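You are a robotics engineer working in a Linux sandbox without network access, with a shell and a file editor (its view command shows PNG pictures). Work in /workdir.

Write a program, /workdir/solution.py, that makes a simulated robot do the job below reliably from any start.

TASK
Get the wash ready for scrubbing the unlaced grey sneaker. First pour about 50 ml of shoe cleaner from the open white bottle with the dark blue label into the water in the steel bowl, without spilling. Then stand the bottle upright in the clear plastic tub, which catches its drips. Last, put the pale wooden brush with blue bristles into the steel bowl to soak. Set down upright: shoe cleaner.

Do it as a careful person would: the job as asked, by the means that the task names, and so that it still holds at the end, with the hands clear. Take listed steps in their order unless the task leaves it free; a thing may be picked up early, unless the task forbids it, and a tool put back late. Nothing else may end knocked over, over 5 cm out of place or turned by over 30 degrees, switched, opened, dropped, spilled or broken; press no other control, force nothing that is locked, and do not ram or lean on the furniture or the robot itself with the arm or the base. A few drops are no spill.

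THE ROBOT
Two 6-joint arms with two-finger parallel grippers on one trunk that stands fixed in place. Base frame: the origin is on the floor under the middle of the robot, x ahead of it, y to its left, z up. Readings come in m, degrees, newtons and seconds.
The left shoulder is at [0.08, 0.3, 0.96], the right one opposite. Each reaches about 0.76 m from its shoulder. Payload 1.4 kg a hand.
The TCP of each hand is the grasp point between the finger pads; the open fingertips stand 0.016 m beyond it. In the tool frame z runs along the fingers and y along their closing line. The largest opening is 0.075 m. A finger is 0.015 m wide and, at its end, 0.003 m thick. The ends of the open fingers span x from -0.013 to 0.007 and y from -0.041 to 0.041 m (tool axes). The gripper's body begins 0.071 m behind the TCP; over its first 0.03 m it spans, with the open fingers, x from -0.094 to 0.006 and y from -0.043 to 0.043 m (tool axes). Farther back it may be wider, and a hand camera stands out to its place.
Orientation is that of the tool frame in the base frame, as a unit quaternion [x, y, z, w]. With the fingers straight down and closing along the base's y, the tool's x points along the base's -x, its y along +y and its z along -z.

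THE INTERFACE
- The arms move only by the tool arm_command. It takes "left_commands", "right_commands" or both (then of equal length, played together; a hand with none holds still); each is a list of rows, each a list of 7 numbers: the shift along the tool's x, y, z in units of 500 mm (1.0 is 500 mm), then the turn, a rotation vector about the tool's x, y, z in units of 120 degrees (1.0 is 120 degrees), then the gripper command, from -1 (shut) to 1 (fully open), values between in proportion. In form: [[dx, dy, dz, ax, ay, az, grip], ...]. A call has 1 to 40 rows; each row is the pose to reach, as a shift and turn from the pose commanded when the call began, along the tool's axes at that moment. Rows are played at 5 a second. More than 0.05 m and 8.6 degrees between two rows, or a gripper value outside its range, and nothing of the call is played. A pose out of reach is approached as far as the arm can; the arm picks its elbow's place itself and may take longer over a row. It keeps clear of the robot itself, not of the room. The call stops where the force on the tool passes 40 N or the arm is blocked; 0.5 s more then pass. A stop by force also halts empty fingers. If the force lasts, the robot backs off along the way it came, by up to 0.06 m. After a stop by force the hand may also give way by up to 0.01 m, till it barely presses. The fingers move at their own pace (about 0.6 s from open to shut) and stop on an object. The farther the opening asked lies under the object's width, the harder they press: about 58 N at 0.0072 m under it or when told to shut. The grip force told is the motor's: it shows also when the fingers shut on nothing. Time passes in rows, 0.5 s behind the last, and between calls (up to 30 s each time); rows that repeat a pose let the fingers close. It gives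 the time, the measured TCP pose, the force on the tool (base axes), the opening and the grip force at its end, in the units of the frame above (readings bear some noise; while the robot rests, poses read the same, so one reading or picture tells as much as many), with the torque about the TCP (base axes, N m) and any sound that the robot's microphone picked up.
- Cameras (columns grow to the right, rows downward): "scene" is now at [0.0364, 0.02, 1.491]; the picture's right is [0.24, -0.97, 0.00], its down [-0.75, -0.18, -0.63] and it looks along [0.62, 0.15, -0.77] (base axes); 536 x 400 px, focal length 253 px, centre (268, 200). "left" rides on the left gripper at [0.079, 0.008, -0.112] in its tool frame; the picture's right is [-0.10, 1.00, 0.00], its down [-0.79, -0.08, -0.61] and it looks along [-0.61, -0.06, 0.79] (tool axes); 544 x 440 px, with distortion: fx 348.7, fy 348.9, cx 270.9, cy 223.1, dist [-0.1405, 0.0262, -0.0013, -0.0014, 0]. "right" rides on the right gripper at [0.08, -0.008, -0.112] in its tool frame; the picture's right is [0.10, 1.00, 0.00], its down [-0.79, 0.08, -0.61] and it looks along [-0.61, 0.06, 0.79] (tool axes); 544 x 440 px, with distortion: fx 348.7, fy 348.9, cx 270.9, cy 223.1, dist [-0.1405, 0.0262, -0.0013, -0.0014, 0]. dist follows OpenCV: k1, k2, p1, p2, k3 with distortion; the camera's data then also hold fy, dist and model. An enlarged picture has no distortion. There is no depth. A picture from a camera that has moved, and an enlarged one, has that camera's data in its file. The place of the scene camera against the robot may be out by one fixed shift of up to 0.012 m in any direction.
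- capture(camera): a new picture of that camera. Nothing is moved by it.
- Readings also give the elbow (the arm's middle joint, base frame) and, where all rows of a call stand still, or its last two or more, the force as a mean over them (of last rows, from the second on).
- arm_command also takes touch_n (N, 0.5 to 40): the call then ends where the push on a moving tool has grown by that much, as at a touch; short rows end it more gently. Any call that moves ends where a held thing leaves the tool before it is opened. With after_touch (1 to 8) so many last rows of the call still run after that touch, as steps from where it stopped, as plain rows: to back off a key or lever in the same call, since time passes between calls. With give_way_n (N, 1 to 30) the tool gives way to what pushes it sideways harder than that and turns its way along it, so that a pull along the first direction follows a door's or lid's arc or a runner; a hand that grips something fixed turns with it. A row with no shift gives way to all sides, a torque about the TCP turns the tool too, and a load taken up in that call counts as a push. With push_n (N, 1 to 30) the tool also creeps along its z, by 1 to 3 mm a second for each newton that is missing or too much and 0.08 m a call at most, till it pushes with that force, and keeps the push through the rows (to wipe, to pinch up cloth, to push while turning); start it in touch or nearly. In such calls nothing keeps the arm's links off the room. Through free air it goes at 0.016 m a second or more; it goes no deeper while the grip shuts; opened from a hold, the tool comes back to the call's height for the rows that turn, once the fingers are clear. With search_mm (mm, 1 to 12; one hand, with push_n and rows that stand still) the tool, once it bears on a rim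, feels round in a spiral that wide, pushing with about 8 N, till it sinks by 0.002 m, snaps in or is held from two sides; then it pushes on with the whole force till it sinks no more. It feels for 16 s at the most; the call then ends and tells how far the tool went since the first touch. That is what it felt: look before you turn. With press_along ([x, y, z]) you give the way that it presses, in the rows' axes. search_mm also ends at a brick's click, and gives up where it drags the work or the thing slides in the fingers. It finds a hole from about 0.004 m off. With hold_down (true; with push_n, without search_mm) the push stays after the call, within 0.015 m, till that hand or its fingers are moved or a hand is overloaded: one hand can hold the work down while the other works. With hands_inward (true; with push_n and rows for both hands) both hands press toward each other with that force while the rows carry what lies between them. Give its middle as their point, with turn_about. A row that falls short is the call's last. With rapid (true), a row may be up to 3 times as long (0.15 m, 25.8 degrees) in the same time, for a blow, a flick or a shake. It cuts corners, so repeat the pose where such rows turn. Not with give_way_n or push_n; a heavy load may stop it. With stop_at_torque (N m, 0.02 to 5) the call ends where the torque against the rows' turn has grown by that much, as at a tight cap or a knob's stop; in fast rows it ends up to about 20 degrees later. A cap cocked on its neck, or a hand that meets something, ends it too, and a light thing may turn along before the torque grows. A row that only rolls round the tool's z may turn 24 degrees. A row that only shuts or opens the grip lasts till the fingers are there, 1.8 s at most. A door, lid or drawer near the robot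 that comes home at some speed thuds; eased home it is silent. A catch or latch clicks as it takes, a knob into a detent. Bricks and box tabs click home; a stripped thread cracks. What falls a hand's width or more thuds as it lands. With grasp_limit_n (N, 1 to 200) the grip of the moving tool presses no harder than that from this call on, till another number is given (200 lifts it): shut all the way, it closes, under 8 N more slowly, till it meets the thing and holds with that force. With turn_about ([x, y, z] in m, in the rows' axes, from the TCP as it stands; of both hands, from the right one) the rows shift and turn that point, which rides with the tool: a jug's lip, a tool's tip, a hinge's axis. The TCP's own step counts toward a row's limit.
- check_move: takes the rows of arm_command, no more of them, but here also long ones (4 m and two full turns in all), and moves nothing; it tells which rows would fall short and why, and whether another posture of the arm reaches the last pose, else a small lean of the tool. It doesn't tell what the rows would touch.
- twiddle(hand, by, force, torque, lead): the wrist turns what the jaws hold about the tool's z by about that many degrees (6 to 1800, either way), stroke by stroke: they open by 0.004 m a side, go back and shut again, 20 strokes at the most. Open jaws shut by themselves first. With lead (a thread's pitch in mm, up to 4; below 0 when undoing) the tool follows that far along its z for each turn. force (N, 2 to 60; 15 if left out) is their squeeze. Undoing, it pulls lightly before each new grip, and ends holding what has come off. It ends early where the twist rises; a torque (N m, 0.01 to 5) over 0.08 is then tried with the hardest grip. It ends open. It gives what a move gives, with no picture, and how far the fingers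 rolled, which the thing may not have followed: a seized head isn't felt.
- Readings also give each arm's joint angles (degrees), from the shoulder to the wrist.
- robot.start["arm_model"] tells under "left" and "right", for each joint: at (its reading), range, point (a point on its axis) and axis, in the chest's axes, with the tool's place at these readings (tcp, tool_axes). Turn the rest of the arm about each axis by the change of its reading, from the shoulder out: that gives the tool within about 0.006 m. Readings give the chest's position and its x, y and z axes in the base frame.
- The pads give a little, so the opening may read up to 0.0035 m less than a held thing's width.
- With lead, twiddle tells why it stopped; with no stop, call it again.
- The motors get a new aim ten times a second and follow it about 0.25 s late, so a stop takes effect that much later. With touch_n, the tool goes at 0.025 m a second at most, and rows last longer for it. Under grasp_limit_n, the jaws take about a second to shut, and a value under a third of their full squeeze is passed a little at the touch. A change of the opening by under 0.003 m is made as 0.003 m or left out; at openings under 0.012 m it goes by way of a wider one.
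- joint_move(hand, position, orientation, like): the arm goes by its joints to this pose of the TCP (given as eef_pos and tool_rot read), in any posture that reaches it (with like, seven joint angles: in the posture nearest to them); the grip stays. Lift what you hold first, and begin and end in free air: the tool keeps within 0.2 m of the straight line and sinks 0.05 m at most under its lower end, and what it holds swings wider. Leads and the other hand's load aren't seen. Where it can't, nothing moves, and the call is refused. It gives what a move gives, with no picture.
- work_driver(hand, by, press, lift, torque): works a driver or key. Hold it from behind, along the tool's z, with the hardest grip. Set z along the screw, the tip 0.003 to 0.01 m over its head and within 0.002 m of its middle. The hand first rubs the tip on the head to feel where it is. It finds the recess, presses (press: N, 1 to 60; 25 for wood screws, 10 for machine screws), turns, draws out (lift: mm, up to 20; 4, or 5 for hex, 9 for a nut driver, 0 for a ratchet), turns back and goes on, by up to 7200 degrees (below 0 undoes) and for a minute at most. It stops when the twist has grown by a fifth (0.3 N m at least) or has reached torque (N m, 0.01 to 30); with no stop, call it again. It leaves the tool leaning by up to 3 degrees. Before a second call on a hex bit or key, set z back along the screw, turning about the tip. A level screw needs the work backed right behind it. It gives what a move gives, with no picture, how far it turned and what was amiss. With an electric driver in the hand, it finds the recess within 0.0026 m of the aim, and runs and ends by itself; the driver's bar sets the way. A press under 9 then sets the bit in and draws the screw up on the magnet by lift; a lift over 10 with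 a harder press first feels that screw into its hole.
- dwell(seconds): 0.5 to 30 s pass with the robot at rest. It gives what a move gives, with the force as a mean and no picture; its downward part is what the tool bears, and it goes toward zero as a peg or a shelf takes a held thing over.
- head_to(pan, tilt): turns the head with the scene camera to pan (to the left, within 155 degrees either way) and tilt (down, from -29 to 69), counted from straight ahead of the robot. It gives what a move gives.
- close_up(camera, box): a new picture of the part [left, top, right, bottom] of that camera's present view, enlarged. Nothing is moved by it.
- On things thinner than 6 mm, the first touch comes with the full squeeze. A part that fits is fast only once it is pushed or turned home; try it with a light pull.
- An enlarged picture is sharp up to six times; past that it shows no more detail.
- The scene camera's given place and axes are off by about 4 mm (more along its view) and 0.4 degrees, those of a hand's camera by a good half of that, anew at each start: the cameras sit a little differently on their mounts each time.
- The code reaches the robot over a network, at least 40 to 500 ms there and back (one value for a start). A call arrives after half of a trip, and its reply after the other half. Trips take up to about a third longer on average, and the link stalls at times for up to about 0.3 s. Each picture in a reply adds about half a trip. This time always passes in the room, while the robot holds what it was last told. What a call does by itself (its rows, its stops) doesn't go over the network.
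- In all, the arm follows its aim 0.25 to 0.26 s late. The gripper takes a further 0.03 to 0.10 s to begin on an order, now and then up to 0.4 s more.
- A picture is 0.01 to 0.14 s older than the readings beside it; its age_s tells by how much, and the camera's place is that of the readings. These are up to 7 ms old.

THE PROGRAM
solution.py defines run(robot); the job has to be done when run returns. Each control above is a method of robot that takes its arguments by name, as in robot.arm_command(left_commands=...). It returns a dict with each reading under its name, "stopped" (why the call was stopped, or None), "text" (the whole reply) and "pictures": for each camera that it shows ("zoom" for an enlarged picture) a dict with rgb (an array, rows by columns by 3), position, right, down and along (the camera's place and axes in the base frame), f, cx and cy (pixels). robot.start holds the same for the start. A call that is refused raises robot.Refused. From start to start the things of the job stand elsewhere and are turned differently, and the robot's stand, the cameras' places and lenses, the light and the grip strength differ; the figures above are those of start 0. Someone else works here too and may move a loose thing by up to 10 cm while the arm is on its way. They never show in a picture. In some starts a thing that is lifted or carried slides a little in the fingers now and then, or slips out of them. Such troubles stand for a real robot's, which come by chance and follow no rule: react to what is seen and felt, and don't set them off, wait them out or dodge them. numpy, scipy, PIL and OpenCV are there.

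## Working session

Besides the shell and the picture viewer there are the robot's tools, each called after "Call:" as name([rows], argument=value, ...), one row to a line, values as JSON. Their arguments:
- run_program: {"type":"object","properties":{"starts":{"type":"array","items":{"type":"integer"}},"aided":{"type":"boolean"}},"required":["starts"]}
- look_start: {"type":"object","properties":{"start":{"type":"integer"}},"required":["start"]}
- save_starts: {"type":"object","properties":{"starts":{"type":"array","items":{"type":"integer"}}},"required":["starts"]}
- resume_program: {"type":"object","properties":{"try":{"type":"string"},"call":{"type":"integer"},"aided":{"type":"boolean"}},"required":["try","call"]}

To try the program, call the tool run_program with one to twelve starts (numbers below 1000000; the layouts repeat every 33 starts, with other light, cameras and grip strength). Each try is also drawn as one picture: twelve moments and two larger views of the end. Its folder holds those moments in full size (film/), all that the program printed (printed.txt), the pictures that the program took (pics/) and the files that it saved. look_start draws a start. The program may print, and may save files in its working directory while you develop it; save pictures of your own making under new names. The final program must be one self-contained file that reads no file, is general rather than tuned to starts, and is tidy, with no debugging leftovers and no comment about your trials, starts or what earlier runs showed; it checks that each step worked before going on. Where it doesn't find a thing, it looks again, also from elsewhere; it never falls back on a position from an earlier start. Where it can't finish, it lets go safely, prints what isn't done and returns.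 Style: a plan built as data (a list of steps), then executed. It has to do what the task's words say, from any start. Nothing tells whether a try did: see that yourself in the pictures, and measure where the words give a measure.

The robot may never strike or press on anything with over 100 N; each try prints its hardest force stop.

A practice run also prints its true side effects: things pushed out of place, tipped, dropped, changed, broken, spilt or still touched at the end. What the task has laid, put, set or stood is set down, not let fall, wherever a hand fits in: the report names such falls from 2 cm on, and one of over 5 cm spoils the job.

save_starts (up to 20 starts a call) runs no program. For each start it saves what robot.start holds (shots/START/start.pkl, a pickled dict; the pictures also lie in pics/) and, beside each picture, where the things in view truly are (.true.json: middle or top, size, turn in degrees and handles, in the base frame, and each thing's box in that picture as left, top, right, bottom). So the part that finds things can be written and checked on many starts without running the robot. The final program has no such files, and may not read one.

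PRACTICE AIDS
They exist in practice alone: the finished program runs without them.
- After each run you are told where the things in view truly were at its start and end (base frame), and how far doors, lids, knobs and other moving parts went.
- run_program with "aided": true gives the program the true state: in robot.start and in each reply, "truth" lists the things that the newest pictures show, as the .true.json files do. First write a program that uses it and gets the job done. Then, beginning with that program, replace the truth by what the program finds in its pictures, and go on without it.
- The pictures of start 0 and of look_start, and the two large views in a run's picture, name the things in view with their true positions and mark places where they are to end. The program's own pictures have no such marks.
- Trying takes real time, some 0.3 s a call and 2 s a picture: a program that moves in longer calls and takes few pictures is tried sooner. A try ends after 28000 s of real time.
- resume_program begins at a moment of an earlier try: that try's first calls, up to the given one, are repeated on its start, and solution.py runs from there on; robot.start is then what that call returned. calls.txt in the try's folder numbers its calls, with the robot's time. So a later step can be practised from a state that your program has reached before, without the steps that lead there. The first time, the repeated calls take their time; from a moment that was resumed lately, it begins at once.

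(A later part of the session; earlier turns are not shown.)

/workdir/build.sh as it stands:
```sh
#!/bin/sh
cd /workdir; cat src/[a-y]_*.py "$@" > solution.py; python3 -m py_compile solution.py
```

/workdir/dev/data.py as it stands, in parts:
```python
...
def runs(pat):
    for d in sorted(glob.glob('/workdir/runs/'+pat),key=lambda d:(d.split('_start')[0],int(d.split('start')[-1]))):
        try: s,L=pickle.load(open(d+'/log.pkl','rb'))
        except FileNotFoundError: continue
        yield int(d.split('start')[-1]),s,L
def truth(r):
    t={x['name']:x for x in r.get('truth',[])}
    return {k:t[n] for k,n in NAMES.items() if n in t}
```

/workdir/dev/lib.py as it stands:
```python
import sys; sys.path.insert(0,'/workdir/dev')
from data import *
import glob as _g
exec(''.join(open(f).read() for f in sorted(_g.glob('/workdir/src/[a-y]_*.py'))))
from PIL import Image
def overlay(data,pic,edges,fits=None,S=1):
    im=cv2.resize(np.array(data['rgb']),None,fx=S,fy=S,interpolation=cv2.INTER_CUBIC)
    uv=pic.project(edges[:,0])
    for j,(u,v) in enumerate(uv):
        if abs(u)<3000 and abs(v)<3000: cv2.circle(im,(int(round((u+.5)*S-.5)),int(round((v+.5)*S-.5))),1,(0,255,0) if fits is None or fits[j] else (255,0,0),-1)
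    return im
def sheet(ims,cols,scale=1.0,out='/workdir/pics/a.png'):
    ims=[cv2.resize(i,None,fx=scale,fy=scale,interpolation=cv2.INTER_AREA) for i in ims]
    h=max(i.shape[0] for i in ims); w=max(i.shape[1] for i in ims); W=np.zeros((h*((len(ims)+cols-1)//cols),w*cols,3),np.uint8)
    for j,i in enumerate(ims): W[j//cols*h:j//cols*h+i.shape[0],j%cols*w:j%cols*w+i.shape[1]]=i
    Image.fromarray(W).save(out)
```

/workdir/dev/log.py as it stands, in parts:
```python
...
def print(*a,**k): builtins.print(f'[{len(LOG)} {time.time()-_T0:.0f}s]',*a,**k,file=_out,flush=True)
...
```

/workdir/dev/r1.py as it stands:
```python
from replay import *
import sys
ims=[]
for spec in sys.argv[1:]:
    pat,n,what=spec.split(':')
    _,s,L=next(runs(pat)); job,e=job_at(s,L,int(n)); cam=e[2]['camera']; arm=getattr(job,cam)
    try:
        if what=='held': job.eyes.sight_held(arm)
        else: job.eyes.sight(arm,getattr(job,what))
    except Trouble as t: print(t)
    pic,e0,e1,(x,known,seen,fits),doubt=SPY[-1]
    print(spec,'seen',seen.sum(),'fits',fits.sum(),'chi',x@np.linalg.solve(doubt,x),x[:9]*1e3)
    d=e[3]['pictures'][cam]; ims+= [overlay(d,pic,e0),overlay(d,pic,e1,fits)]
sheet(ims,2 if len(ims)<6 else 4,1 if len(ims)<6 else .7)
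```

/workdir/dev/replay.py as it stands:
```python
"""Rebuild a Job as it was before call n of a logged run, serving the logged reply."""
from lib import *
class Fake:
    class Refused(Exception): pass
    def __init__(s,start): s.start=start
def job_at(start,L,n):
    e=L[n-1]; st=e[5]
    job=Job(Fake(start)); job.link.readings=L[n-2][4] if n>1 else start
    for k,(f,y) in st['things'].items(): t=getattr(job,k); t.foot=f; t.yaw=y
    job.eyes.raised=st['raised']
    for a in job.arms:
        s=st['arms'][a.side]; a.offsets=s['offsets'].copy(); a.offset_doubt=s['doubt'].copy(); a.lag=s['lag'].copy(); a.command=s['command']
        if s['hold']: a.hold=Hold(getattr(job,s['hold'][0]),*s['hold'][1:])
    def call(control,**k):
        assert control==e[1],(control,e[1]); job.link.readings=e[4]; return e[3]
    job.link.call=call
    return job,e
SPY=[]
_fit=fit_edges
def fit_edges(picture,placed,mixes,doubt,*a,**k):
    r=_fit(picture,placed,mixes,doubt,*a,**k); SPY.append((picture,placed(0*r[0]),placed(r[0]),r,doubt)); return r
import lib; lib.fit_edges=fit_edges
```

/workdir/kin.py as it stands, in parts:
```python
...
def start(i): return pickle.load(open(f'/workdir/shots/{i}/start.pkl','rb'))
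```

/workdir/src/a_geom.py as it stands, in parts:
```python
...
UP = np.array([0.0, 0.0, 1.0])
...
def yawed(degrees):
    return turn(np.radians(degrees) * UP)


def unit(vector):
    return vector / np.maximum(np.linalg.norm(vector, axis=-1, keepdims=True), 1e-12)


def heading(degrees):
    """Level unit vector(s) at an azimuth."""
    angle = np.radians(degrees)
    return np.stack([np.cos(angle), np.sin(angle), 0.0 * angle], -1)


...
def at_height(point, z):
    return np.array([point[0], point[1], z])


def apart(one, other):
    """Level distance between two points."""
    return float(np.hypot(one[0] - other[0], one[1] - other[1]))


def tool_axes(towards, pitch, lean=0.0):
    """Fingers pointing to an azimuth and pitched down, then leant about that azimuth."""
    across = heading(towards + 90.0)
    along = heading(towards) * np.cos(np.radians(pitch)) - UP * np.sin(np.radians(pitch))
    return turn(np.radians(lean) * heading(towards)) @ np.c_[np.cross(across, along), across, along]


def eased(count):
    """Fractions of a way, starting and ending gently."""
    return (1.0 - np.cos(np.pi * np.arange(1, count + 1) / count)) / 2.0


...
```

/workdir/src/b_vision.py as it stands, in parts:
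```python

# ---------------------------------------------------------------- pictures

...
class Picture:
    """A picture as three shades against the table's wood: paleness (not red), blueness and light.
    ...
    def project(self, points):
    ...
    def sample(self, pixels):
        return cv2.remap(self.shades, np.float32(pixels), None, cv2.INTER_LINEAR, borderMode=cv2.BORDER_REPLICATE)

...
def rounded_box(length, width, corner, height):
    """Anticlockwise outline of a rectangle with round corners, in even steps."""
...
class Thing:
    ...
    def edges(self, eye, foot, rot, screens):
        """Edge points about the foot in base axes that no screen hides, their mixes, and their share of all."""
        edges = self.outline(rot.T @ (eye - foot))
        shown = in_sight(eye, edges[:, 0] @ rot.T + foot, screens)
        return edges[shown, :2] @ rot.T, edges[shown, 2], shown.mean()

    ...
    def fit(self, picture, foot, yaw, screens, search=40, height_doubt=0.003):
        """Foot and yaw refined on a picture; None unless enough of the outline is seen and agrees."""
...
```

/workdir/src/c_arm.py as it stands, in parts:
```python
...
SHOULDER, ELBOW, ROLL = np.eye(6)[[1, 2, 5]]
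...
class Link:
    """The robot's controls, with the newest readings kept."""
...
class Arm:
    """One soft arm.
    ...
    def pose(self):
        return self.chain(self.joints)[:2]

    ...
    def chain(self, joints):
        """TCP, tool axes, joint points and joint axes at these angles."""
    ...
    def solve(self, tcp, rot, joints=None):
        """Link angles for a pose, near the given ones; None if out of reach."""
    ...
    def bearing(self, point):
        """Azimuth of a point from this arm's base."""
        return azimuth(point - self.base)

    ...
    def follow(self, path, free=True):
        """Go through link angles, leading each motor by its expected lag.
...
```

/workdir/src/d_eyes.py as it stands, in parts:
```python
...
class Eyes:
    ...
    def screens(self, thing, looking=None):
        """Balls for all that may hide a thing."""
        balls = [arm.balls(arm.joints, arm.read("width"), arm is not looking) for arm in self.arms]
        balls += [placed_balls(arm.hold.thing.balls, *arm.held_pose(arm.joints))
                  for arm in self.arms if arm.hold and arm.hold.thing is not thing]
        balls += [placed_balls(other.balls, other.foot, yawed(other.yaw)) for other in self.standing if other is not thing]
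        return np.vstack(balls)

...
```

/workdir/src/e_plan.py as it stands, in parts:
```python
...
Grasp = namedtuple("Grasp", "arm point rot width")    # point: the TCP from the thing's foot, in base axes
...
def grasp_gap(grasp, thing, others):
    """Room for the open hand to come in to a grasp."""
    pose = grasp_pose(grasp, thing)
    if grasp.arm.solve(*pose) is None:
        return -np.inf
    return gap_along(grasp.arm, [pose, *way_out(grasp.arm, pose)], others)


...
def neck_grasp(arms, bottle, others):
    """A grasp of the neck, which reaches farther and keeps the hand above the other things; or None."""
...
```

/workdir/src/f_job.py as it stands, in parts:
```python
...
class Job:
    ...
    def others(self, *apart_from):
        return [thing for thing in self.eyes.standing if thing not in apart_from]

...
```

```bash
cd /workdir && cut -c1-200 runs/013_start1/notes.txt
```

```text
[11 18s] survey changed [('shoe cleaner bottle', array([0.7802, 0.1093, 0.75  ])), ('steel bowl', array([0.5636, 0.1861, 0.75  ])), ('plastic tub', array([ 0.7103, -0.183 ,  0.75  ])), ('brush', array
[13 30s] sight right shoe cleaner bottle offs [ 0.9 -0.7 -0.1 -0.7  0.6 -3.2] [-11.  -3.  -2.] tcp-foot [-242. -131.  227.]
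[14 37s] == done measure
[16 47s] sight left shoe cleaner bottle offs [-0.5  0.7  0.8  2.3 -2.6  1.3] [-1.  7.  2.] tcp-foot [-192.   54.  199.]
[17 54s] == done measure
[20 64s]  move left err [0. 0. 4.] rot [-0.3 -0.4  0. ] 
[21 67s] sight left shoe cleaner bottle offs [-0.7  0.8  0.7  2.6 -2.7  1.2] [1. 6. 1.] tcp-foot [-61.  17. 197.]
[22 69s]  move left err [-1.  1. -5.] rot [0.  0.4 0. ] 
[23 71s]  move left err [ 0. -1. -2.] rot [ 0.   0.  -0.2] 
[24 75s]  move left err [-3.  1. -8.] rot [ 0.3  1.1 -0. ] 
[25 76s]  move left err [ 0. -0. -3.] rot [ 0.1  0.2 -0. ] 
[26 80s]  grip left 0.0 0.0245 52.5
[27 92s] STOP stopped in row 8 (left hand): the held thing left the tool; the commanded pose is now the measured one
[27 92s] move raised the left arm was stopped: stopped in row 8 (left hand): the held thing left the tool; the commanded pose is now the measured one
[27 92s] take raised the left arm was stopped: stopped in row 8 (left hand): the held thing left the tool; the commanded pose is now the measured one
[27 92s] shift raised the left arm was stopped: stopped in row 8 (left hand): the held thing left the tool; the commanded pose is now the measured one
[27 92s] Trouble while trying to bring the bottle within reach: the left arm was stopped: stopped in row 8 (left hand): the held thing left the tool; the commanded pose is now the measured one.
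[29 108s]  grip left 0.075 0.0749 0.1
[30 132s]  move left err [ 2. -1.  5.] rot [-0.2 -0.7 -0. ] 
[33 181s] survey changed [('shoe cleaner bottle', array([0.7707, 0.11  , 0.75  ]))]
[36 265s]  move left err [-0. -1.  3.] rot [-0.4 -0.5 -0.2] 
[37 269s] sight left shoe cleaner bottle offs [-0.7  0.8  0.7  2.6 -2.7  1.2] [1. 6. 1.] tcp-foot [-67.  18. 204.]
[38 309s]  move left err [-3.  0. -3.] rot [ 0.2  1.1 -0.1] 
[39 328s]  move left err [1. 0. 2.] rot [-0.3 -0.5 -0. ] 
[40 352s]  grip left 0.0 0.0241 54.0
[41 367s]  move left err [ 2.  1. 12.] rot [-0.4 -1.4  0.2] bottle foot [168.4   0.   62.1] pitch 19.5 w 0.0241 load 1.86 tilt 0.9 true tilt 1 est-true [-2. -1. -1.]
[41 367s] == done take
[42 375s]  move left err [ 2. -1.  1.] rot [ 0.1 -0.1  0.1] bottle foot [168.4   0.   62.1] pitch 19.5 w 0.0241 load 1.96 tilt 0.1 true tilt 0 est-true [-13.   4.  -2.]
[43 378s]  move left err [ 1. -0.  9.] rot [-0.3 -1.1  0.2] bottle foot [168.4   0.   62.1] pitch 19.5 w 0.0241 load 1.96 tilt 1.2 true tilt 1 est-true [-14.   4.  -1.]
[45 384s]  grip left 0.075 0.0749 0.1
[46 393s]  move left err [-1.  1. -7.] rot [0.1 0.6 0.1] 
[49 406s] survey changed [('shoe cleaner bottle', array([0.6641, 0.0298, 0.75  ]))]
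[49 406s] == done shift
[55 429s]  move right err [2. 1. 4.] rot [ 0.3 -0.4  0.1] 
[56 434s] sight right shoe cleaner bottle offs [ 0.9 -0.6  0.3 -1.4  0.8 -3.6] [-19.  -5.  -2.] tcp-foot [-64. -33. 137.]
[57 443s]  move right err [ 0. -0.  0.] rot [-0.1 -0.4  0.1] 
[58 448s]  move right err [-2.  1.  3.] rot [-0.1 -0.3  0.2] 
[59 451s]  grip right 0.0 0.0608 54.1
[60 455s]  move right err [-0.  1. -5.] rot [-0.   0.3 -0.1] bottle foot [100.2   0.   42.8] pitch 22.1 w 0.0608 load 2.55 tilt 0.9 true tilt 1 est-true [-6.  2. -3.]
[60 455s] == done take
[61 458s] held bottle foot [99.   0.3 41.6] pitch 20.4 w 0.0608 load 2.55 tilt 2.6 true tilt 1 est-true [-4.  2. -2.]
[62 467s]  move right err [-0.  1.  4.] rot [ 0.7 -0.5 -0.1] bottle foot [99.   0.3 41.6] pitch 20.4 w 0.0608 load 2.16 tilt 0.9 true tilt 3 est-true [-5.  2.  1.]
[67 475s] held bottle foot [98.5  0.2 42.6] pitch 20.5 w 0.0608 load 2.16 tilt 1.0 true tilt 3 est-true [-4.  2.  1.]
[68 486s]  move right err [-0.  1. -2.] rot [ 0.1  0.5 -0.1] bottle foot [98.5  0.2 42.6] pitch 20.5 w 0.0608 load 2.40 tilt 47.5 true tilt 49 est-true [-5.  3. -2.]
[73 501s] dip 55.0 0.4
[75 511s] dip 60.0 0.4
[77 519s] dip 65.0 0.1
[79 528s] dip 70.0 -0.6
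[81 538s] dip 75.0 0.9
[83 547s] dip 80.0 0.2
[85 580s] dip 85.0 -0.1
[89 697s] dip 90.0 2.6
[95 775s] dip 92.7 15.0
[101 829s] dip 93.7 28.2
[107 869s] dip 94.5 40.1
[113 906s] dip 95.1 52.8
[115 929s]  move right err [-0.  1. -0.] rot [ 0.5 -0.7  0. ] bottle foot [98.5  0.2 42.6] pitch 20.5 w 0.0605 load 2.38 tilt 0.9 true tilt 3 est-true [-3.  1.  1.]
[115 929s] == done pour
[116 931s] held bottle foot [99.3  0.9 43.1] pitch 20.5 w 0.0605 load 2.38 tilt 0.9 true tilt 3 est-true [-3.  1.  0.]
[117 944s]  move right err [ 5. -0.  7.] rot [ 0.1 -0.6  0.1] bottle foot [99.3  0.9 43.1] pitch 20.5 w 0.0598 load 2.36 tilt 0.6 true tilt 3 est-true [ 1.  3. -3.]
[119 947s] held bottle foot [98.7  1.4 41.7] pitch 20.5 w 0.0598 load 2.36 tilt 0.7 true tilt 3 est-true [-1.  3. -2.]
[120 950s]  move right err [ 0.  0. -4.] rot [-0.1  0.6  0.1] bottle foot [98.7  1.4 41.7] pitch 20.5 w 0.0598 load 2.35 tilt 0.6 true tilt 2 est-true [-0.  4. -3.]
[121 953s]  move right err [ 2. -0.  2.] rot [-0.1 -0.4 -0.1] bottle foot [98.7  1.4 41.7] pitch 20.5 w 0.0598 load 2.35 tilt 0.4 true tilt 3 est-true [-0.  3. -3.]
[121 960s] TRUTH moved tub [0.723, -0.182, 0.77] [0.727, -0.181, 0.77] -118.0 0
[122 960s]  move right err [ 5.  1. 15.] rot [ 0.4 -2.1  0.1] bottle foot [98.7  1.4 41.7] pitch 20.5 w 0.0594 load 2.35 tilt 2.2 true tilt 4 est-true [-1.  4.  2.]
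[123 966s] TRUTH moved bottle [0.727, -0.185, 0.849] [0.733, -0.184, 0.848] 115.0 0
[124 966s]  grip right 0.075 0.0749 0.1
[125 970s]  move right err [-1.  0. -4.] rot [-0.3  1.3  0.2] 
[128 978s] == done stand_in_tub
[128 982s] == done shift
[134 1000s]  move left err [-0. -1.  4.] rot [-0.1 -0.4 -0.2] 
[135 1002s] sight left brush offs [-0.7  0.4  1.   2.7 -2.9  0.8] [3. 6. 2.] tcp-foot [-14.  -2. 110.]
[136 1006s]  move left err [-2.  2. -3.] rot [ 0.4  0.7 -0.1] 
[137 1009s]  move left err [-0. -1.  1.] rot [-0.2 -0.1  0.2] 
[138 1011s]  grip left 0.0 0.0421 54.5
[139 1014s]  move left err [-0.  0. -3.] rot [0.1 0.  0. ] brush foot [ 9.  -0.  38.2] pitch 79.6 w 0.0421 load 0.55 tilt 10.0 true tilt 0 est-true [-1.  3.  0.]
[139 1014s] == done take
[140 1015s] held brush foot [ 9.4 -0.1 39. ] pitch 79.6 w 0.0421 load 0.55 tilt 10.0 true tilt 0 est-true [-1.  3. -1.]
[141 1022s]  move left err [10. -1. -3.] rot [-0.3 -2.  -0.3] brush foot [ 9.4 -0.1 39. ] pitch 79.6 w 0.0418 load 0.50 tilt 2.1 true tilt 8 est-true [10.  2.  1.]
[143 1024s] held brush foot [ 9.2  0.2 39.3] pitch 79.6 w 0.0418 load 0.50 tilt 2.1 true tilt 8 est-true [11.  1.  1.]
[144 1028s]  move left err [-3.  1.  4.] rot [0.2 0.5 0. ] brush foot [ 9.2  0.2 39.3] pitch 79.6 w 0.0418 load 0.48 tilt 0.5 true tilt 8 est-true [ 8.  2. -1.]
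[145 1030s]  move left err [-4.  0. -5.] rot [ 0.4  1.4 -0.1] brush foot [ 9.2  0.2 39.3] pitch 79.6 w 0.0418 load 0.49 tilt 1.4 true tilt 8 est-true [9. 0. 0.]
[146 1032s]  move left err [-1.  0.  6.] rot [-0.1 -0.5 -0. ] brush foot [ 9.2  0.2 39.3] pitch 79.6 w 0.0418 load 0.50 tilt 0.5 true tilt 8 est-true [ 6.  2. -1.]
[147 1049s]  move left err [1. 0. 1.] rot [-0.1 -0.   0.1] brush foot [ 9.2  0.2 39.3] pitch 79.6 w 0.0418 load 0.50 tilt 0.1 true tilt 8 est-true [ 2.  3. -4.]
[148 1084s] TRUTH moved brush [0.572, 0.184, 0.786] [0.569, 0.186, 0.801] 160.0 93
[149 1084s]  grip left 0.06 0.0598 0.0
[149 1166s] TRUTH moved bowl [0.574, 0.187, 0.793] [0.58, 0.178, 0.793] -112.0 0
[149 1166s] TRUTH moved brush [0.569, 0.186, 0.801] [0.574, 0.178, 0.808] -178.0 90
[150 1166s]  move left err [ 5. -1. -1.] rot [-0.1 -1.  -0.2] 
[150 1341s] TRUTH moved bowl [0.58, 0.178, 0.793] [0.604, 0.19, 0.793] -107.0 0
[150 1341s] TRUTH moved brush [0.574, 0.178, 0.808] [0.61, 0.192, 0.799] 169.0 60
[151 1411s] TRUTH moved bowl [0.604, 0.19, 0.793] [0.601, 0.199, 0.794] -107.0 0
[151 1411s] TRUTH moved brush [0.61, 0.192, 0.799] [0.578, 0.208, 0.802] 34.0 32
[152 1411s]  grip left 0.075 0.0749 0.0
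[152 1411s] == done soak
[152 1411s] Done: about 53 ml poured, the bottle is in the tub, the brush is in the bowl.
```

```bash
cd /workdir && for s in 6 9 20 31; do echo "## $s"; grep -n "survey changed" runs/013_start$s/notes.txt | cut -c1-250 | sed 's/array//g' | head -6; done; cd dev; cat > r3.py <<'EOF'
from replay import *
import sys
ims=[]
for spec in sys.argv[1:]:
    pat,n,what=spec.split(':'); _,s,L=next(runs(pat)); job,e=job_at(s,L,int(n)); t=getattr(job,what)
    d=e[3]['pictures']['zoom']; pic=Picture(d,job.eyes.raised*UP); scr=job.eyes.screens(t)
    E,m,sh=t.edges(pic.eye,t.foot,yawed(t.yaw),scr); SPY.clear()
    r=t.fit(pic,t.foot,t.yaw,scr,search=16)
    print(spec,t.foot,t.yaw,'shown',sh,r,[(x[3].seen.sum(),x[3].fits.sum()) for x in SPY])
    ims.append(overlay(d,pic,E+t.foot))
sheet(ims,2)
EOF
grep -E "^(1[5-9]|20) " ../runs/013_start6/calls.txt | cut -c1-120; grep -E "^(9[3-9]) " ../runs/013_start20/calls.txt | cut -c1-120;  grep -E "^(5[0-5]) " ../runs/013_start31/calls.txt | cut -c1-120; head -3 ../runs/013_start6/calls.txt
```

```text
## 6
1:[11 20s] survey changed [('shoe cleaner bottle', ([0.7052, 0.0835, 0.75  ])), ('steel bowl', ([0.5399, 0.23  , 0.75  ])), ('plastic tub', ([ 0.7132, -0.1926,  0.75  ])), ('brush', ([ 0.563 , -0.0785,  0.75  ]))]
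7:[20 73s] survey changed [('brush', ([0.8988, 0.3094, 0.75  ]))]
## 9
1:[11 24s] survey changed [('shoe cleaner bottle', ([0.6826, 0.142 , 0.75  ])), ('steel bowl', ([0.4598, 0.253 , 0.75  ])), ('plastic tub', ([ 0.6491, -0.1234,  0.75  ])), ('brush', ([0.5398, 0.0161, 0.75  ]))]
7:[20 76s] survey changed [('brush', ([0.8372, 0.3116, 0.75  ]))]
## 20
1:[11 21s] survey changed [('shoe cleaner bottle', ([ 0.6858, -0.0173,  0.75  ])), ('steel bowl', ([0.5113, 0.1138, 0.75  ])), ('plastic tub', ([ 0.7184, -0.2449,  0.75  ])), ('brush', ([ 0.5566, -0.1044,  0.75  ]))]
40:[93 864s] survey changed [('shoe cleaner bottle', ([ 0.7372, -0.2367,  0.75  ]))]
43:[99 882s] survey changed [('brush', ([0.8794, 0.1919, 0.75  ]))]
## 31
1:[11 21s] survey changed [('shoe cleaner bottle', ([0.7779, 0.0275, 0.75  ])), ('steel bowl', ([0.5872, 0.1165, 0.75  ])), ('plastic tub', ([ 0.7518, -0.218 ,  0.75  ])), ('brush', ([ 0.5953, -0.136 ,  0.75  ]))]
34:[52 215s] survey changed [('shoe cleaner bottle', ([ 0.6802, -0.024 ,  0.75  ]))]
36:[55 232s] survey changed [('brush', ([0.9078, 0.2345, 0.75  ]))]
15 30.4 s arm_command
16 30.6 s capture
17 38.4 s arm_command
18 44.9 s arm_command
19 45.1 s close_up
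20 45.9 s close_up
93 214.1 s close_up
94 220.8 s arm_command
95 221.2 s close_up
96 222.2 s close_up
97 222.8 s close_up
98 223.4 s close_up
99 224.4 s close_up
50 119.1 s arm_command
51 119.3 s close_up
52 119.7 s close_up
53 126.3 s arm_command
54 126.4 s close_up
55 127.1 s close_up
1 3.1 s arm_command
2 6.3 s arm_command
3 7.6 s head_to
```

```bash
cd /workdir/dev && cat > r4.py <<'EOF'
from replay import *
import sys
def score(pic,foot,yaw):
    side=rounded_box(0.09,0.035,0.008,0.012)
    eye=yawed(yaw).T@(pic.eye-foot)
    facing=(unit(np.cross(np.gradient(side,axis=0),UP))*unit(eye-side)).sum(1)>0.1
    p=side[facing]@yawed(yaw).T+foot
    sh=pic.sample(pic.project(p)[None])[0]
    return np.percentile(sh[:,1],[30,50,70]).round(2),np.median(sh,0).round(2)
ims=[]
for st,s,L in runs('013*'):
    for i,e in enumerate(L[:-1]):
        if e[1]!='close_up': continue
        f0=e[5]['things']['brush'][0]; f1,y1=L[i+1][5]['things']['brush']
        if f1 is not None and (f0 is None or apart(f0,f1)>0.007):
            d=e[3]['pictures']['zoom']; pic=Picture(d,e[5]['raised']*UP)
            print(st,e[0],f1,score(pic,f1,y1))
            if f1[0]>0.8 or st in(0,6,20,4): ims.append(np.array(d['rgb']))
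sheet(ims,5,.5)
EOF
python3 r4.py
```

```text
0 11 [ 0.555 -0.019  0.75 ] (array([0.91, 0.96, 1.05]), array([ 0.33,  0.96, -1.03], dtype=float32))
1 11 [0.502 0.037 0.75 ] (array([1.11, 1.13, 1.17]), array([ 0.49,  1.13, -1.18], dtype=float32))
4 11 [ 0.441 -0.053  0.75 ] (array([1.05, 1.14, 1.19]), array([ 0.41,  1.14, -1.06], dtype=float32))
4 126 [0.434 0.02  0.75 ] (array([1.06, 1.15, 1.19]), array([ 0.36,  1.15, -1.14], dtype=float32))
5 11 [ 0.422 -0.017  0.75 ] (array([0.75, 0.93, 1.02]), array([ 0.35,  0.93, -1.02], dtype=float32))
6 11 [ 0.563 -0.079  0.75 ] (array([1.22, 1.24, 1.27]), array([ 0.63,  1.24, -1.15], dtype=float32))
6 20 [0.899 0.309 0.75 ] (array([0.04, 0.12, 0.18]), array([ 0.19,  0.12, -1.46], dtype=float32))
7 11 [ 0.448 -0.031  0.75 ] (array([1.14, 1.19, 1.21]), array([ 0.55,  1.19, -1.17], dtype=float32))
8 11 [0.428 0.061 0.75 ] (array([1.09, 1.12, 1.16]), array([ 0.48,  1.12, -1.17], dtype=float32))
9 11 [0.54  0.016 0.75 ] (array([1.17, 1.2 , 1.22]), array([ 0.48,  1.2 , -1.19], dtype=float32))
9 20 [0.837 0.312 0.75 ] (array([0.  , 0.15, 0.21]), array([ 0.15,  0.15, -1.53], dtype=float32))
12 11 [ 0.46  -0.145  0.75 ] (array([1.  , 1.21, 1.27]), array([ 0.5 ,  1.21, -1.26], dtype=float32))
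14 11 [ 0.443 -0.005  0.75 ] (array([0.99, 1.06, 1.14]), array([ 0.43,  1.06, -1.05], dtype=float32))
20 11 [ 0.557 -0.104  0.75 ] (array([-0.11, -0.08,  0.87]), array([ 0.13, -0.08,  0.07], dtype=float32))
20 99 [0.879 0.192 0.75 ] (array([-0.29, -0.27, -0.23]), array([-0.01, -0.27, -0.78], dtype=float32))
31 11 [ 0.595 -0.136  0.75 ] (array([1.14, 1.19, 1.23]), array([ 0.6 ,  1.19, -1.07], dtype=float32))
31 55 [0.908 0.234 0.75 ] (array([-0.16, -0.04,  0.01]), array([ 0.06, -0.04, -1.56], dtype=float32))
```

View /workdir/pics/a.png

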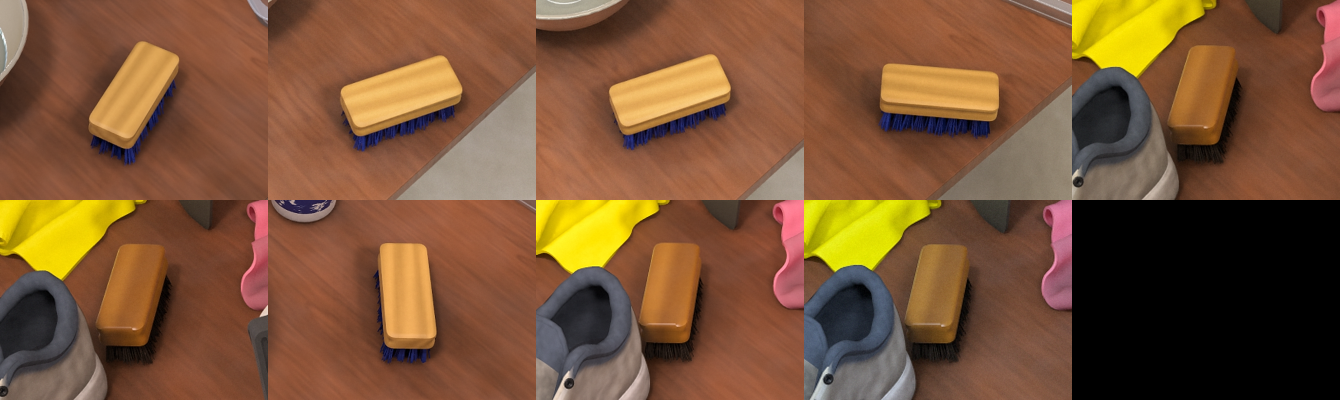

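```bash
cd /workdir && sed -n 2,22p runs/013_start4/notes.txt | cut -c1-190; echo; sed -n 6,13p runs/013_start7/notes.txt | cut -c1-190; echo; sed -n 6,32p runs/013_start31/notes.txt | cut -c1-190; cd dev; python3 - <<'EOF'
from replay import *
_,s,L=next(runs('013_start4'))
for n in range(18,25):
    e=L[n-1]; print(n,e[1],e[4]['right_eef_pos'],e[4]['right_width'],e[4]['right_force'],truth(e[3]).get('bottle'))
EOF
```

```text
[13 29s] sight right shoe cleaner bottle offs [-0.5  0.5  0.6  1.8  0.2 -0.1] [ 1. -4.  2.] tcp-foot [-201. -107.  209.]
[14 37s] == done measure
[16 49s] sight left shoe cleaner bottle offs [ 0.5 -0.5 -0.3 -1.5 -0.2  1.3] [-10.  -2.  -2.] tcp-foot [-181.   57.  227.]
[17 58s] == done measure
[20 71s]  move left err [-0.  1. -0.] rot [ 0.2  0.2 -0.1] 
[21 75s] sight left shoe cleaner bottle offs [ 0.3 -0.4  0.  -1.9 -0.3  1. ] [-13.  -3.  -1.] tcp-foot [-76.  30. 193.]
[22 80s]  move left err [ 1. -1. -2.] rot [ 0.  -0.2 -0.1] 
[22 91s] TRUTH moved bottle [0.765, 0.048, 0.844] [0.772, 0.047, 0.845] -132.0 4
[23 91s]  grip left 0.0 0.0 39.4
[23 91s] take raised the fingers have missed the shoe cleaner bottle
[23 91s] shift raised the fingers have missed the shoe cleaner bottle
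[23 91s] Trouble while trying to bring the bottle within reach: the fingers have missed the shoe cleaner bottle.
[23 101s] TRUTH moved bottle [0.772, 0.047, 0.845] [0.767, 0.049, 0.844] -132.0 0
[24 101s]  grip left 0.075 0.0746 0.0
[25 121s]  move left err [-1.  0. -3.] rot [0.1 0.2 0.1] 
[33 227s]  move right err [2. 0. 3.] rot [ 0.2 -0.5 -0.1] 
[34 230s] sight right shoe cleaner bottle offs [-0.6  0.6  0.6  1.8  0.2 -0. ] [ 0. -4.  2.] tcp-foot [-70. -35. 178.]
[35 257s]  move right err [-1. -0. -3.] rot [-0.1  0.4  0. ] 
[36 277s]  grip right 0.0 0.0243 51.1
[37 300s]  move right err [-0. -0. -9.] rot [-0.3  0.3  0. ] bottle foot [179.1  -0.    7.9] pitch -0.3 w 0.0241 load 2.27 tilt 1.1 true tilt 1 est-true [-3. -1. -1.]
[37 300s] == done take

[20 77s]  move right err [1. 0. 3.] rot [ 0.1 -0.4 -0. ] 
[21 81s] sight right shoe cleaner bottle offs [-0.1  1.1  0.1  1.9  0.3  1.6] [13.  4.  1.] tcp-foot [-57. -16. 192.]
[22 85s]  move right err [ -1.  -0. -12.] rot [-0.4  1.1  0. ] 
[23 88s]  move right err [-0. -1.  1.] rot [-0. -0.  0.] 
[24 91s]  move right err [-0.  0.  3.] rot [-0. -0.  0.] 
[25 95s]  grip right 0.0 0.0238 56.7
[26 98s] STOP stopped in row 6 (right hand): the held thing left the tool; the commanded pose is now the measured one
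[26 98s] move raised the right arm was stopped: stopped in row 6 (right hand): the held thing left the tool; the commanded pose is now the measured one

[20 70s]  move left err [0. 0. 2.] rot [ 0.  -0.4  0.2] 
[21 73s] sight left shoe cleaner bottle offs [-0.3  0.2 -0.1 -1.1 -0.9 -0.4] [ 1.  2. -1.] tcp-foot [-74.  28. 191.]
[22 78s]  move left err [1. 1. 5.] rot [-0.2 -0.5  0.1] 
[23 80s]  move left err [-2. -1. -5.] rot [ 0.2  0.3 -0.1] 
[24 82s]  move left err [ 1. -0. -2.] rot [ 0.1 -0.1  0. ] 
[24 85s] TRUTH moved bottle [0.772, 0.024, 0.844] [0.775, 0.025, 0.844] 139.0 0
[25 85s]  grip left 0.0 0.024 58.4
[26 90s]  move left err [ 0.  1. -3.] rot [0.  0.2 0. ] bottle foot [174.    0.   36.7] pitch 9.4 w 0.024 load 2.41 tilt 0.8 true tilt 0 est-true [-4. -0. -2.]
[26 90s] == done take
[27 97s]  move left err [ 2.  0. -0.] rot [-0.1 -0.   0.3] bottle foot [174.    0.   36.7] pitch 9.4 w 0.024 load 2.42 tilt 0.1 true tilt 1 est-true [-4.  2. -3.]
[28 102s]  move left err [ 1. -1. 13.] rot [-0.5 -0.8  0.1] bottle foot [174.    0.   36.7] pitch 9.4 w 0.024 load 2.42 tilt 1.0 true tilt 1 est-true [-4.  1. -3.]
[30 109s]  grip left 0.075 0.0752 0.0
[31 117s]  move left err [-1. -1. -0.] rot [-0. -0. -0.] 
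[33 131s] == done shift
[39 155s]  move right err [-1. -1. -2.] rot [ 0.2  0.  -0.3] 
[40 158s] sight right shoe cleaner bottle offs [-0.  -0.1  0.   0.   0.8 -0.9] [3. 4. 1.] tcp-foot [-66. -17. 131.]
[41 165s]  move right err [-1.  0. -0.] rot [-0.   0.1 -0.2] 
[42 171s]  move right err [ 1. -1.  2.] rot [-0.1  0.1 -0.1] 
[43 174s]  grip right 0.0 0.06 57.8
[44 178s]  move right err [ 2. -0. -1.] rot [ 0.3 -0.4 -0. ] bottle foot [102.  -0.  41.] pitch 22.1 w 0.06 load 2.01 tilt 0.1 true tilt 0 est-true [ 0. -4. -3.]
[44 178s] == done take
[45 180s] held bottle foot [97.3  3.5 43.9] pitch 22.3 w 0.06 load 2.01 tilt 0.7 true tilt 0 est-true [ 4. -1.  1.]
[46 185s] STOP stopped in row 6 (right hand): the held thing left the tool; the commanded pose is now the measured one
[46 185s] move raised the right arm was stopped: stopped in row 6 (right hand): the held thing left the tool; the commanded pose is now the measured one
[46 185s] pour raised the right arm was stopped: stopped in row 6 (right hand): the held thing left the tool; the commanded pose is now the measured one
[46 185s] Trouble while trying to pour 50 ml of cleaner into the bowl: the right arm was stopped: stopped in row 6 (right hand): the held thing left the tool; the commanded pose is now the m
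[48 191s]  grip right 0.075 0.0748 0.0
18 arm_command [0.3241, -0.4049, 0.9743] 0.075 [-1.6, -0.2, -0.8] {'name': 'shoe cleaner bottle', 'centre': [0.765, 0.048, 0.844], 'size': [0.062, 0.062, 0.188], 'yaw': -128.0, 'tilt': 0, 'foot_top_z': [0.75, 0.938]}
19 close_up [0.3241, -0.4049, 0.9743] 0.075 [-1.6, -0.2, -0.8] {'name': 'shoe cleaner bottle', 'centre': [0.765, 0.048, 0.844], 'size': [0.062, 0.062, 0.188], 'yaw': -128.0, 'tilt': 0, 'foot_top_z': [0.75, 0.938]}
20 arm_command [0.3241, -0.4049, 0.9743] 0.075 [-3.0, 0.2, -0.1] {'name': 'shoe cleaner bottle', 'centre': [0.765, 0.048, 0.844], 'size': [0.062, 0.062, 0.188], 'yaw': -128.0, 'tilt': 0, 'foot_top_z': [0.75, 0.938]}
21 capture [0.3241, -0.4049, 0.9743] 0.075 [-3.0, 0.2, -0.1] {'name': 'shoe cleaner bottle', 'centre': [0.765, 0.048, 0.844], 'size': [0.062, 0.062, 0.188], 'yaw': -128.0, 'tilt': 0, 'foot_top_z': [0.75, 0.938]}
22 arm_command [0.3244, -0.405, 0.9744] 0.075 [-1.2, 0.3, -0.2] {'name': 'shoe cleaner bottle', 'centre': [0.765, 0.048, 0.844], 'size': [0.062, 0.062, 0.188], 'yaw': -128.0, 'tilt': 0, 'foot_top_z': [0.75, 0.938]}
23 arm_command [0.3244, -0.405, 0.9745] 0.075 [-1.6, 0.6, -1.6] {'name': 'shoe cleaner bottle', 'centre': [0.772, 0.047, 0.845], 'size': [0.062, 0.062, 0.188], 'yaw': -132.0, 'tilt': 4, 'foot_top_z': [0.749, 0.942]}
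24 arm_command [0.3245, -0.405, 0.9745] 0.075 [-1.2, 0.4, -1.0] {'name': 'shoe cleaner bottle', 'centre': [0.767, 0.049, 0.844], 'size': [0.062, 0.062, 0.188], 'yaw': -132.0, 'tilt': 0, 'foot_top_z': [0.75, 0.938]}
```

```bash
cd /workdir/dev; cat > r5.py <<'EOF'
from replay import *
for pat,n in (('013_start4',18),('013_start1',18),('013_start7',18),('013_start31',18),('013_start12',18),('013_start14',18),('013_start0',18),('013_start8',18)):
    _,s,L=next(runs(pat)); job,e=job_at(s,L,n)
    g=job.neck_grasp(job.bottle); a=g.arm
    print(pat,a.side,'dist',round(apart(a.base+a.offsets[6:],job.bottle.foot),3),'pitch',np.degrees(np.arcsin(-g.rot[2,2])).round(),'short',np.hypot(*g.point[:2]).round(4))
    for arm in job.arms:
        row=[]
        for pitch in (28,20,14,10,5,0,-5):
            rot=tool_axes(arm.bearing(job.bottle.foot),pitch)
            ok=[sh for sh in np.arange(-0.012,0.04,0.003) if arm.solve(job.bottle.foot+0.177*UP-sh*at_height(rot[:,2],0),rot) is not None]
            row.append((pitch,round(ok[0]*1e3),round(1e3*grasp_gap(Grasp(arm,0.177*UP-ok[0]*at_height(rot[:,2],0),rot,0),job.bottle,job.others(job.bottle)))) if ok and np.isfinite(grasp_gap(Grasp(arm,0.177*UP-ok[0]*at_height(rot[:,2],0),rot,0),job.bottle,job.others(job.bottle))) else (pitch,None))
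        print('   ',arm.side,row)
EOF
python3 r5.py; python3 r1.py 013_start4:21:bottle 013_start7:21:bottle
```

```text
013_start4 left dist 0.757 pitch 14.0 short 0.0087
    left [(28, None), (20, 24, 43), (14, 6, 18), (10, 0, 5), (5, -9, -9), (0, -12, -19), (-5, -12, -14)]
    right [(28, None), (20, None), (14, 30, 58), (10, 21, 52), (5, 12, 48), (0, 6, 47), (-5, 3, 48)]
013_start1 left dist 0.749 pitch 14.0 short 0.0029
    left [(28, None), (20, 15, 31), (14, -3, 12), (10, -9, 5), (5, -12, -5), (0, -12, -16), (-5, -12, -19)]
    right [(28, None), (20, None), (14, None), (10, None), (5, None), (0, None), (-5, None)]
013_start7 right dist 0.754 pitch 10.0 short 0.003
    left [(28, None), (20, None), (14, None), (10, None), (5, None), (0, None), (-5, None)]
    right [(28, None), (20, 21, 73), (14, 3, 58), (10, -6, 49), (5, -12, 37), (0, -12, 26), (-5, -12, 10)]
013_start31 left dist 0.766 pitch 10.0 short 0.0089
    left [(28, None), (20, 33, 52), (14, 15, 27), (10, 6, 12), (5, 0, -5), (0, -6, -20), (-5, -9, -20)]
    right [(28, None), (20, None), (14, 33, 55), (10, 24, 49), (5, 15, 44), (0, 12, 31), (-5, 9, 20)]
013_start12 right dist 0.762 pitch 5.0 short 0.003
    left [(28, None), (20, None), (14, None), (10, None), (5, None), (0, None), (-5, None)]
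    right [(28, None), (20, 27, 81), (14, 12, 64), (10, 3, 53), (5, -6, 40), (0, -12, 28), (-5, -12, 17)]
013_start14 left dist 0.706 pitch 28.0 short 0.0026
    left [(28, -6, 48), (20, -12, 27), (14, -12, 13), (10, -12, 4), (5, -12, -6), (0, -12, -15), (-5, -12, -21)]
    right [(28, None), (20, None), (14, None), (10, None), (5, 39, 56), (0, 33, 45), (-5, 33, 36)]
013_start0 left dist 0.717 pitch 20.0 short 0.0028
    left [(28, 9, 55), (20, -12, 31), (14, -12, 16), (10, -12, 6), (5, -12, -7), (0, -12, -19), (-5, -12, -22)]
    right [(28, None), (20, 21, 70), (14, 6, 55), (10, -3, 47), (5, -12, 37), (0, -12, 23), (-5, -12, 7)]
013_start8 right dist 0.731 pitch 20.0 short 0.0028
    left [(28, None), (20, 21, 48), (14, 3, 36), (10, -6, 28), (5, -12, 22), (0, -12, 18), (-5, -12, 12)]
    right [(28, 24, 94), (20, -6, 74), (14, -12, 59), (10, -12, 50), (5, -12, 38), (0, -12, 27), (-5, -12, 10)]
013_start4:21:bottle seen 63 fits 57 chi 1.9975824792563364 [-4.645  1.92   5.459 -7.013 -1.351 -5.322 -3.178 -1.324  0.988]
013_start7:21:bottle seen 45 fits 32 chi 1.9836107165116617 [ 1.025 -1.734 -4.901 12.138 -1.044 -0.553  4.432  0.419 -0.463]
```

View /workdir/pics/a.png

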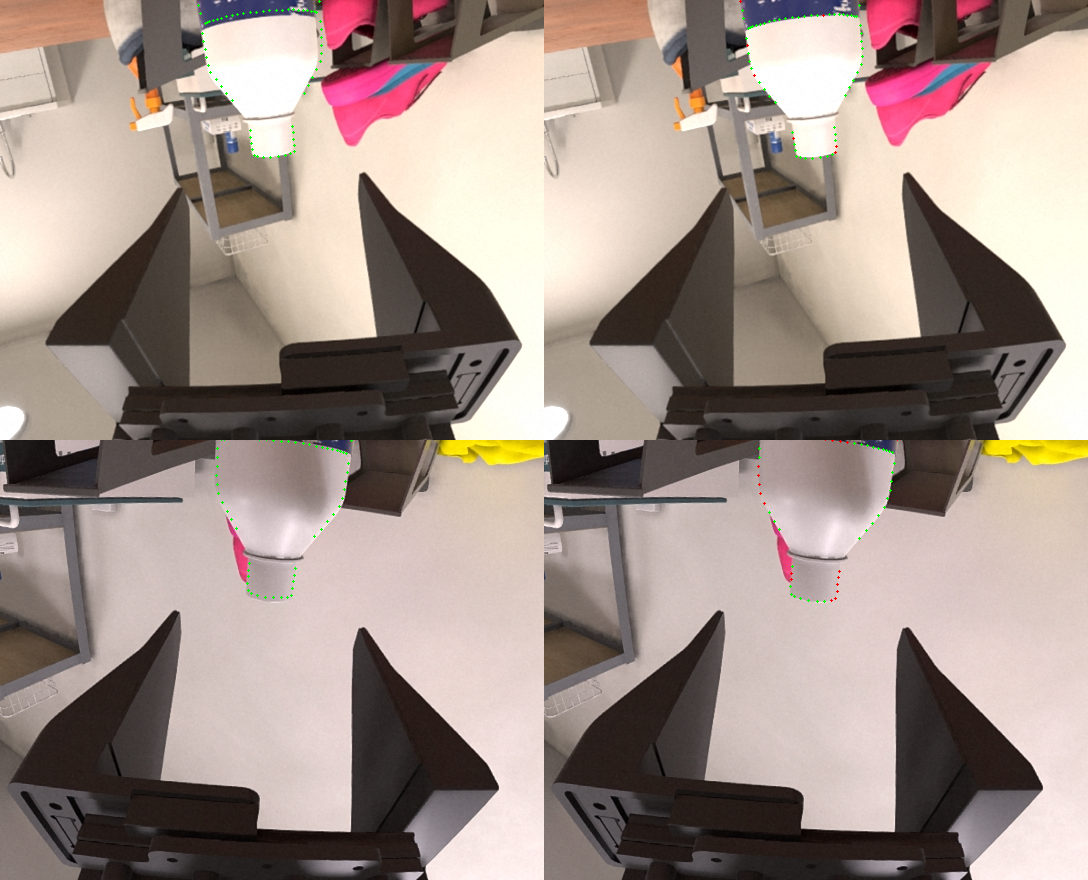

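```bash
cd /workdir && cat > dev/elbow.py <<'EOF'
def run(robot):
    link=Link(robot); 
    print(np.round(robot.start['arm_model']['right']['range'],1))
    for side in ('right','left'):
        a=Arm(link,side); a.limits[2,0]=0.0
        b=-35.0 if side=='right' else 60
        q=a.solve(a.base+0.72*heading(b)+1.0*UP,tool_axes(b,10.0))
        a.follow([a.joints+(q-a.joints)*p for p in eased(25)])
        for e in (40,30,24,20,16,12,8,4,12,20,30):
            de=np.radians(e)-q[2]
            g=q+de*ELBOW-0.5*de*SHOULDER-0.5*de*np.eye(6)[3]
            a.follow([a.joints+(g-a.joints)*p for p in eased(5)],free=False)
            print(side,e,'cmd',np.degrees(a.command).round(1),'got',np.degrees(a.motors).round(1),'reach',round(apart(a.chain(g)[0],a.base),4),round(apart(a.pose[0],a.base),4),((a.pose[0]-a.chain(g)[0])*1e3).round(0), round(link.readings['time'],1))
EOF
./build.sh dev/elbow.py
```

```text
(no output)
```

Call:
run_program(starts=[4], aided=true)

```text
start 4: the program ran to its end; ended at 63 s after 24 calls; force stops 0; side effects: none; picture: runs/014_start4/film.png
truly, at the start (base frame, m): shoe cleaner bottle middle [0.765, 0.048, 0.844], turned -128.0 degrees; steel bowl middle [0.566, 0.136, 0.793], turned 132.0 degrees; plastic tub middle [0.688, -0.163, 0.77], turned 160.0 degrees; wooden block brush middle [0.443, -0.043, 0.772], turned 113.0 degrees; shoelace middle [0.536, 0.443, 0.752]; unlaced sneaker middle [0.719, 0.314, 0.814], turned 157.0 degrees
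truly, at the end (base frame, m): shoe cleaner bottle middle [0.765, 0.048, 0.844], turned -128.0 degrees; steel bowl middle [0.566, 0.136, 0.793], turned 132.0 degrees; plastic tub middle [0.688, -0.163, 0.77], turned 160.0 degrees; wooden block brush middle [0.443, -0.043, 0.772], turned 113.0 degrees
md [-35.1  72.5  20.1   7.6  90.1   0.1] got [-35.1  72.7  21.2   6.8  90.    0.1] reach 0.7482 0.7486 [ -0.  -1. -10.] 15.3
right 16 cmd [-35.1  74.5  16.1   9.6  90.1   0.1] got [-35.1  76.5  15.3  12.   90.    0.1] reach 0.7489 0.7464 [ -3.   0. -30.] 17.5
right 12 cmd [-35.1  76.5  12.1  11.6  90.1   0.1] got [-35.   75.6  14.1  10.5  90.    0. ] reach 0.7491 0.7492 [ 0. -0. -2.] 19.8
right 8 cmd [-35.1  78.5   8.1  13.6  90.1   0.1] got [-35.1  70.9  21.7   5.3  90.    0. ] reach 0.7486 0.749 [-0. -1. 16.] 22.2
right 4 cmd [-35.1  80.5   4.1  15.6  90.1   0.1] got [-35.1  70.7  23.9   5.7  90.   -0.1] reach 0.7475 0.7468 [-1. -1. -1.] 24.4
right 12 cmd [-35.1  76.5  12.1  11.6  90.1   0.1] got [-35.1  73.9  19.9   8.6  90.   -0.1] reach 0.7491 0.7474 [ -2.  -0. -21.] 26.6
right 20 cmd [-35.1  72.5  20.1   7.6  90.1   0.1] got [-35.1  72.6  21.1   6.9  89.9   0. ] reach 0.7482 0.7485 [-0. -1. -8.] 28.9
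right 30 cmd [-35.1  67.5  30.1   2.6  90.1   0.1] got [-35.1  67.6  30.    2.3  90.    0. ] reach 0.7436 0.7441 [-0. -1. -1.] 31.1
left 40 cmd [-60.   62.7  39.9  -2.5  90.    0. ] got [-60.   62.4  40.3  -2.6  90.    0. ] reach 0.7352 0.735 [-0. -0. -1.] 39.9
left 30 cmd [-60.   67.7  29.9   2.5  90.    0. ] got [-60.1  67.7  30.    2.5  90.    0. ] reach 0.7435 0.7438 [-1.  1. -3.] 42.1
left 24 cmd [-60.   70.7  23.9   5.5  90.    0. ] got [-60.1  70.2  25.6   4.5  90.    0. ] reach 0.7467 0.7468 [-1.  1. -6.] 44.4
left 20 cmd [-60.   72.7  19.9   7.5  90.    0. ] got [-60.   73.2  18.5   8.6  90.1   0. ] reach 0.7481 0.748 [-0.  0. -1.] 46.6
left 16 cmd [-60.   74.7  15.9   9.5  90.    0. ] got [-60.   74.   17.3   8.5  90.    0. ] reach 0.7488 0.7494 [ 0.  0. -1.] 49.0
left 12 cmd [-60.   76.7  11.9  11.5  90.    0. ] got [-60.   74.7  18.1   9.   90.1   0. ] reach 0.7489 0.7485 [ -0.  -0. -18.] 51.2
left 8 cmd [-60.   78.7   7.9  13.5  90.    0. ] got [-60.   73.5  20.8   7.3  89.9   0. ] reach 0.7485 0.7485 [  0.  -0. -18.] 53.4
left 4 cmd [-60.   80.7   3.9  15.5  90.    0. ] got [-60.   70.9  26.2   4.2  90.    0. ] reach 0.7474 0.747 [ -0.  -0. -17.] 55.6
left 12 cmd [-60.   76.7  11.9  11.5  90.    0. ] got [-59.9  74.5  17.4   8.8  90.    0. ] reach 0.7489 0.7492 [ 1. -0. -9.] 58.2
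left 20 cmd [-60.   72.7  19.9   7.5  90.    0. ] got [-60.   72.2  22.8   6.3  89.9   0. ] reach 0.7481 0.7477 [  0.  -0. -15.] 60.5
left 30 cmd [-60.   67.7  29.9   2.5  90.    0. ] got [-60.1  67.7  30.9   2.1  89.9   0. ] reach 0.7435 0.7434 [-1.  0. -9.] 62.7
```

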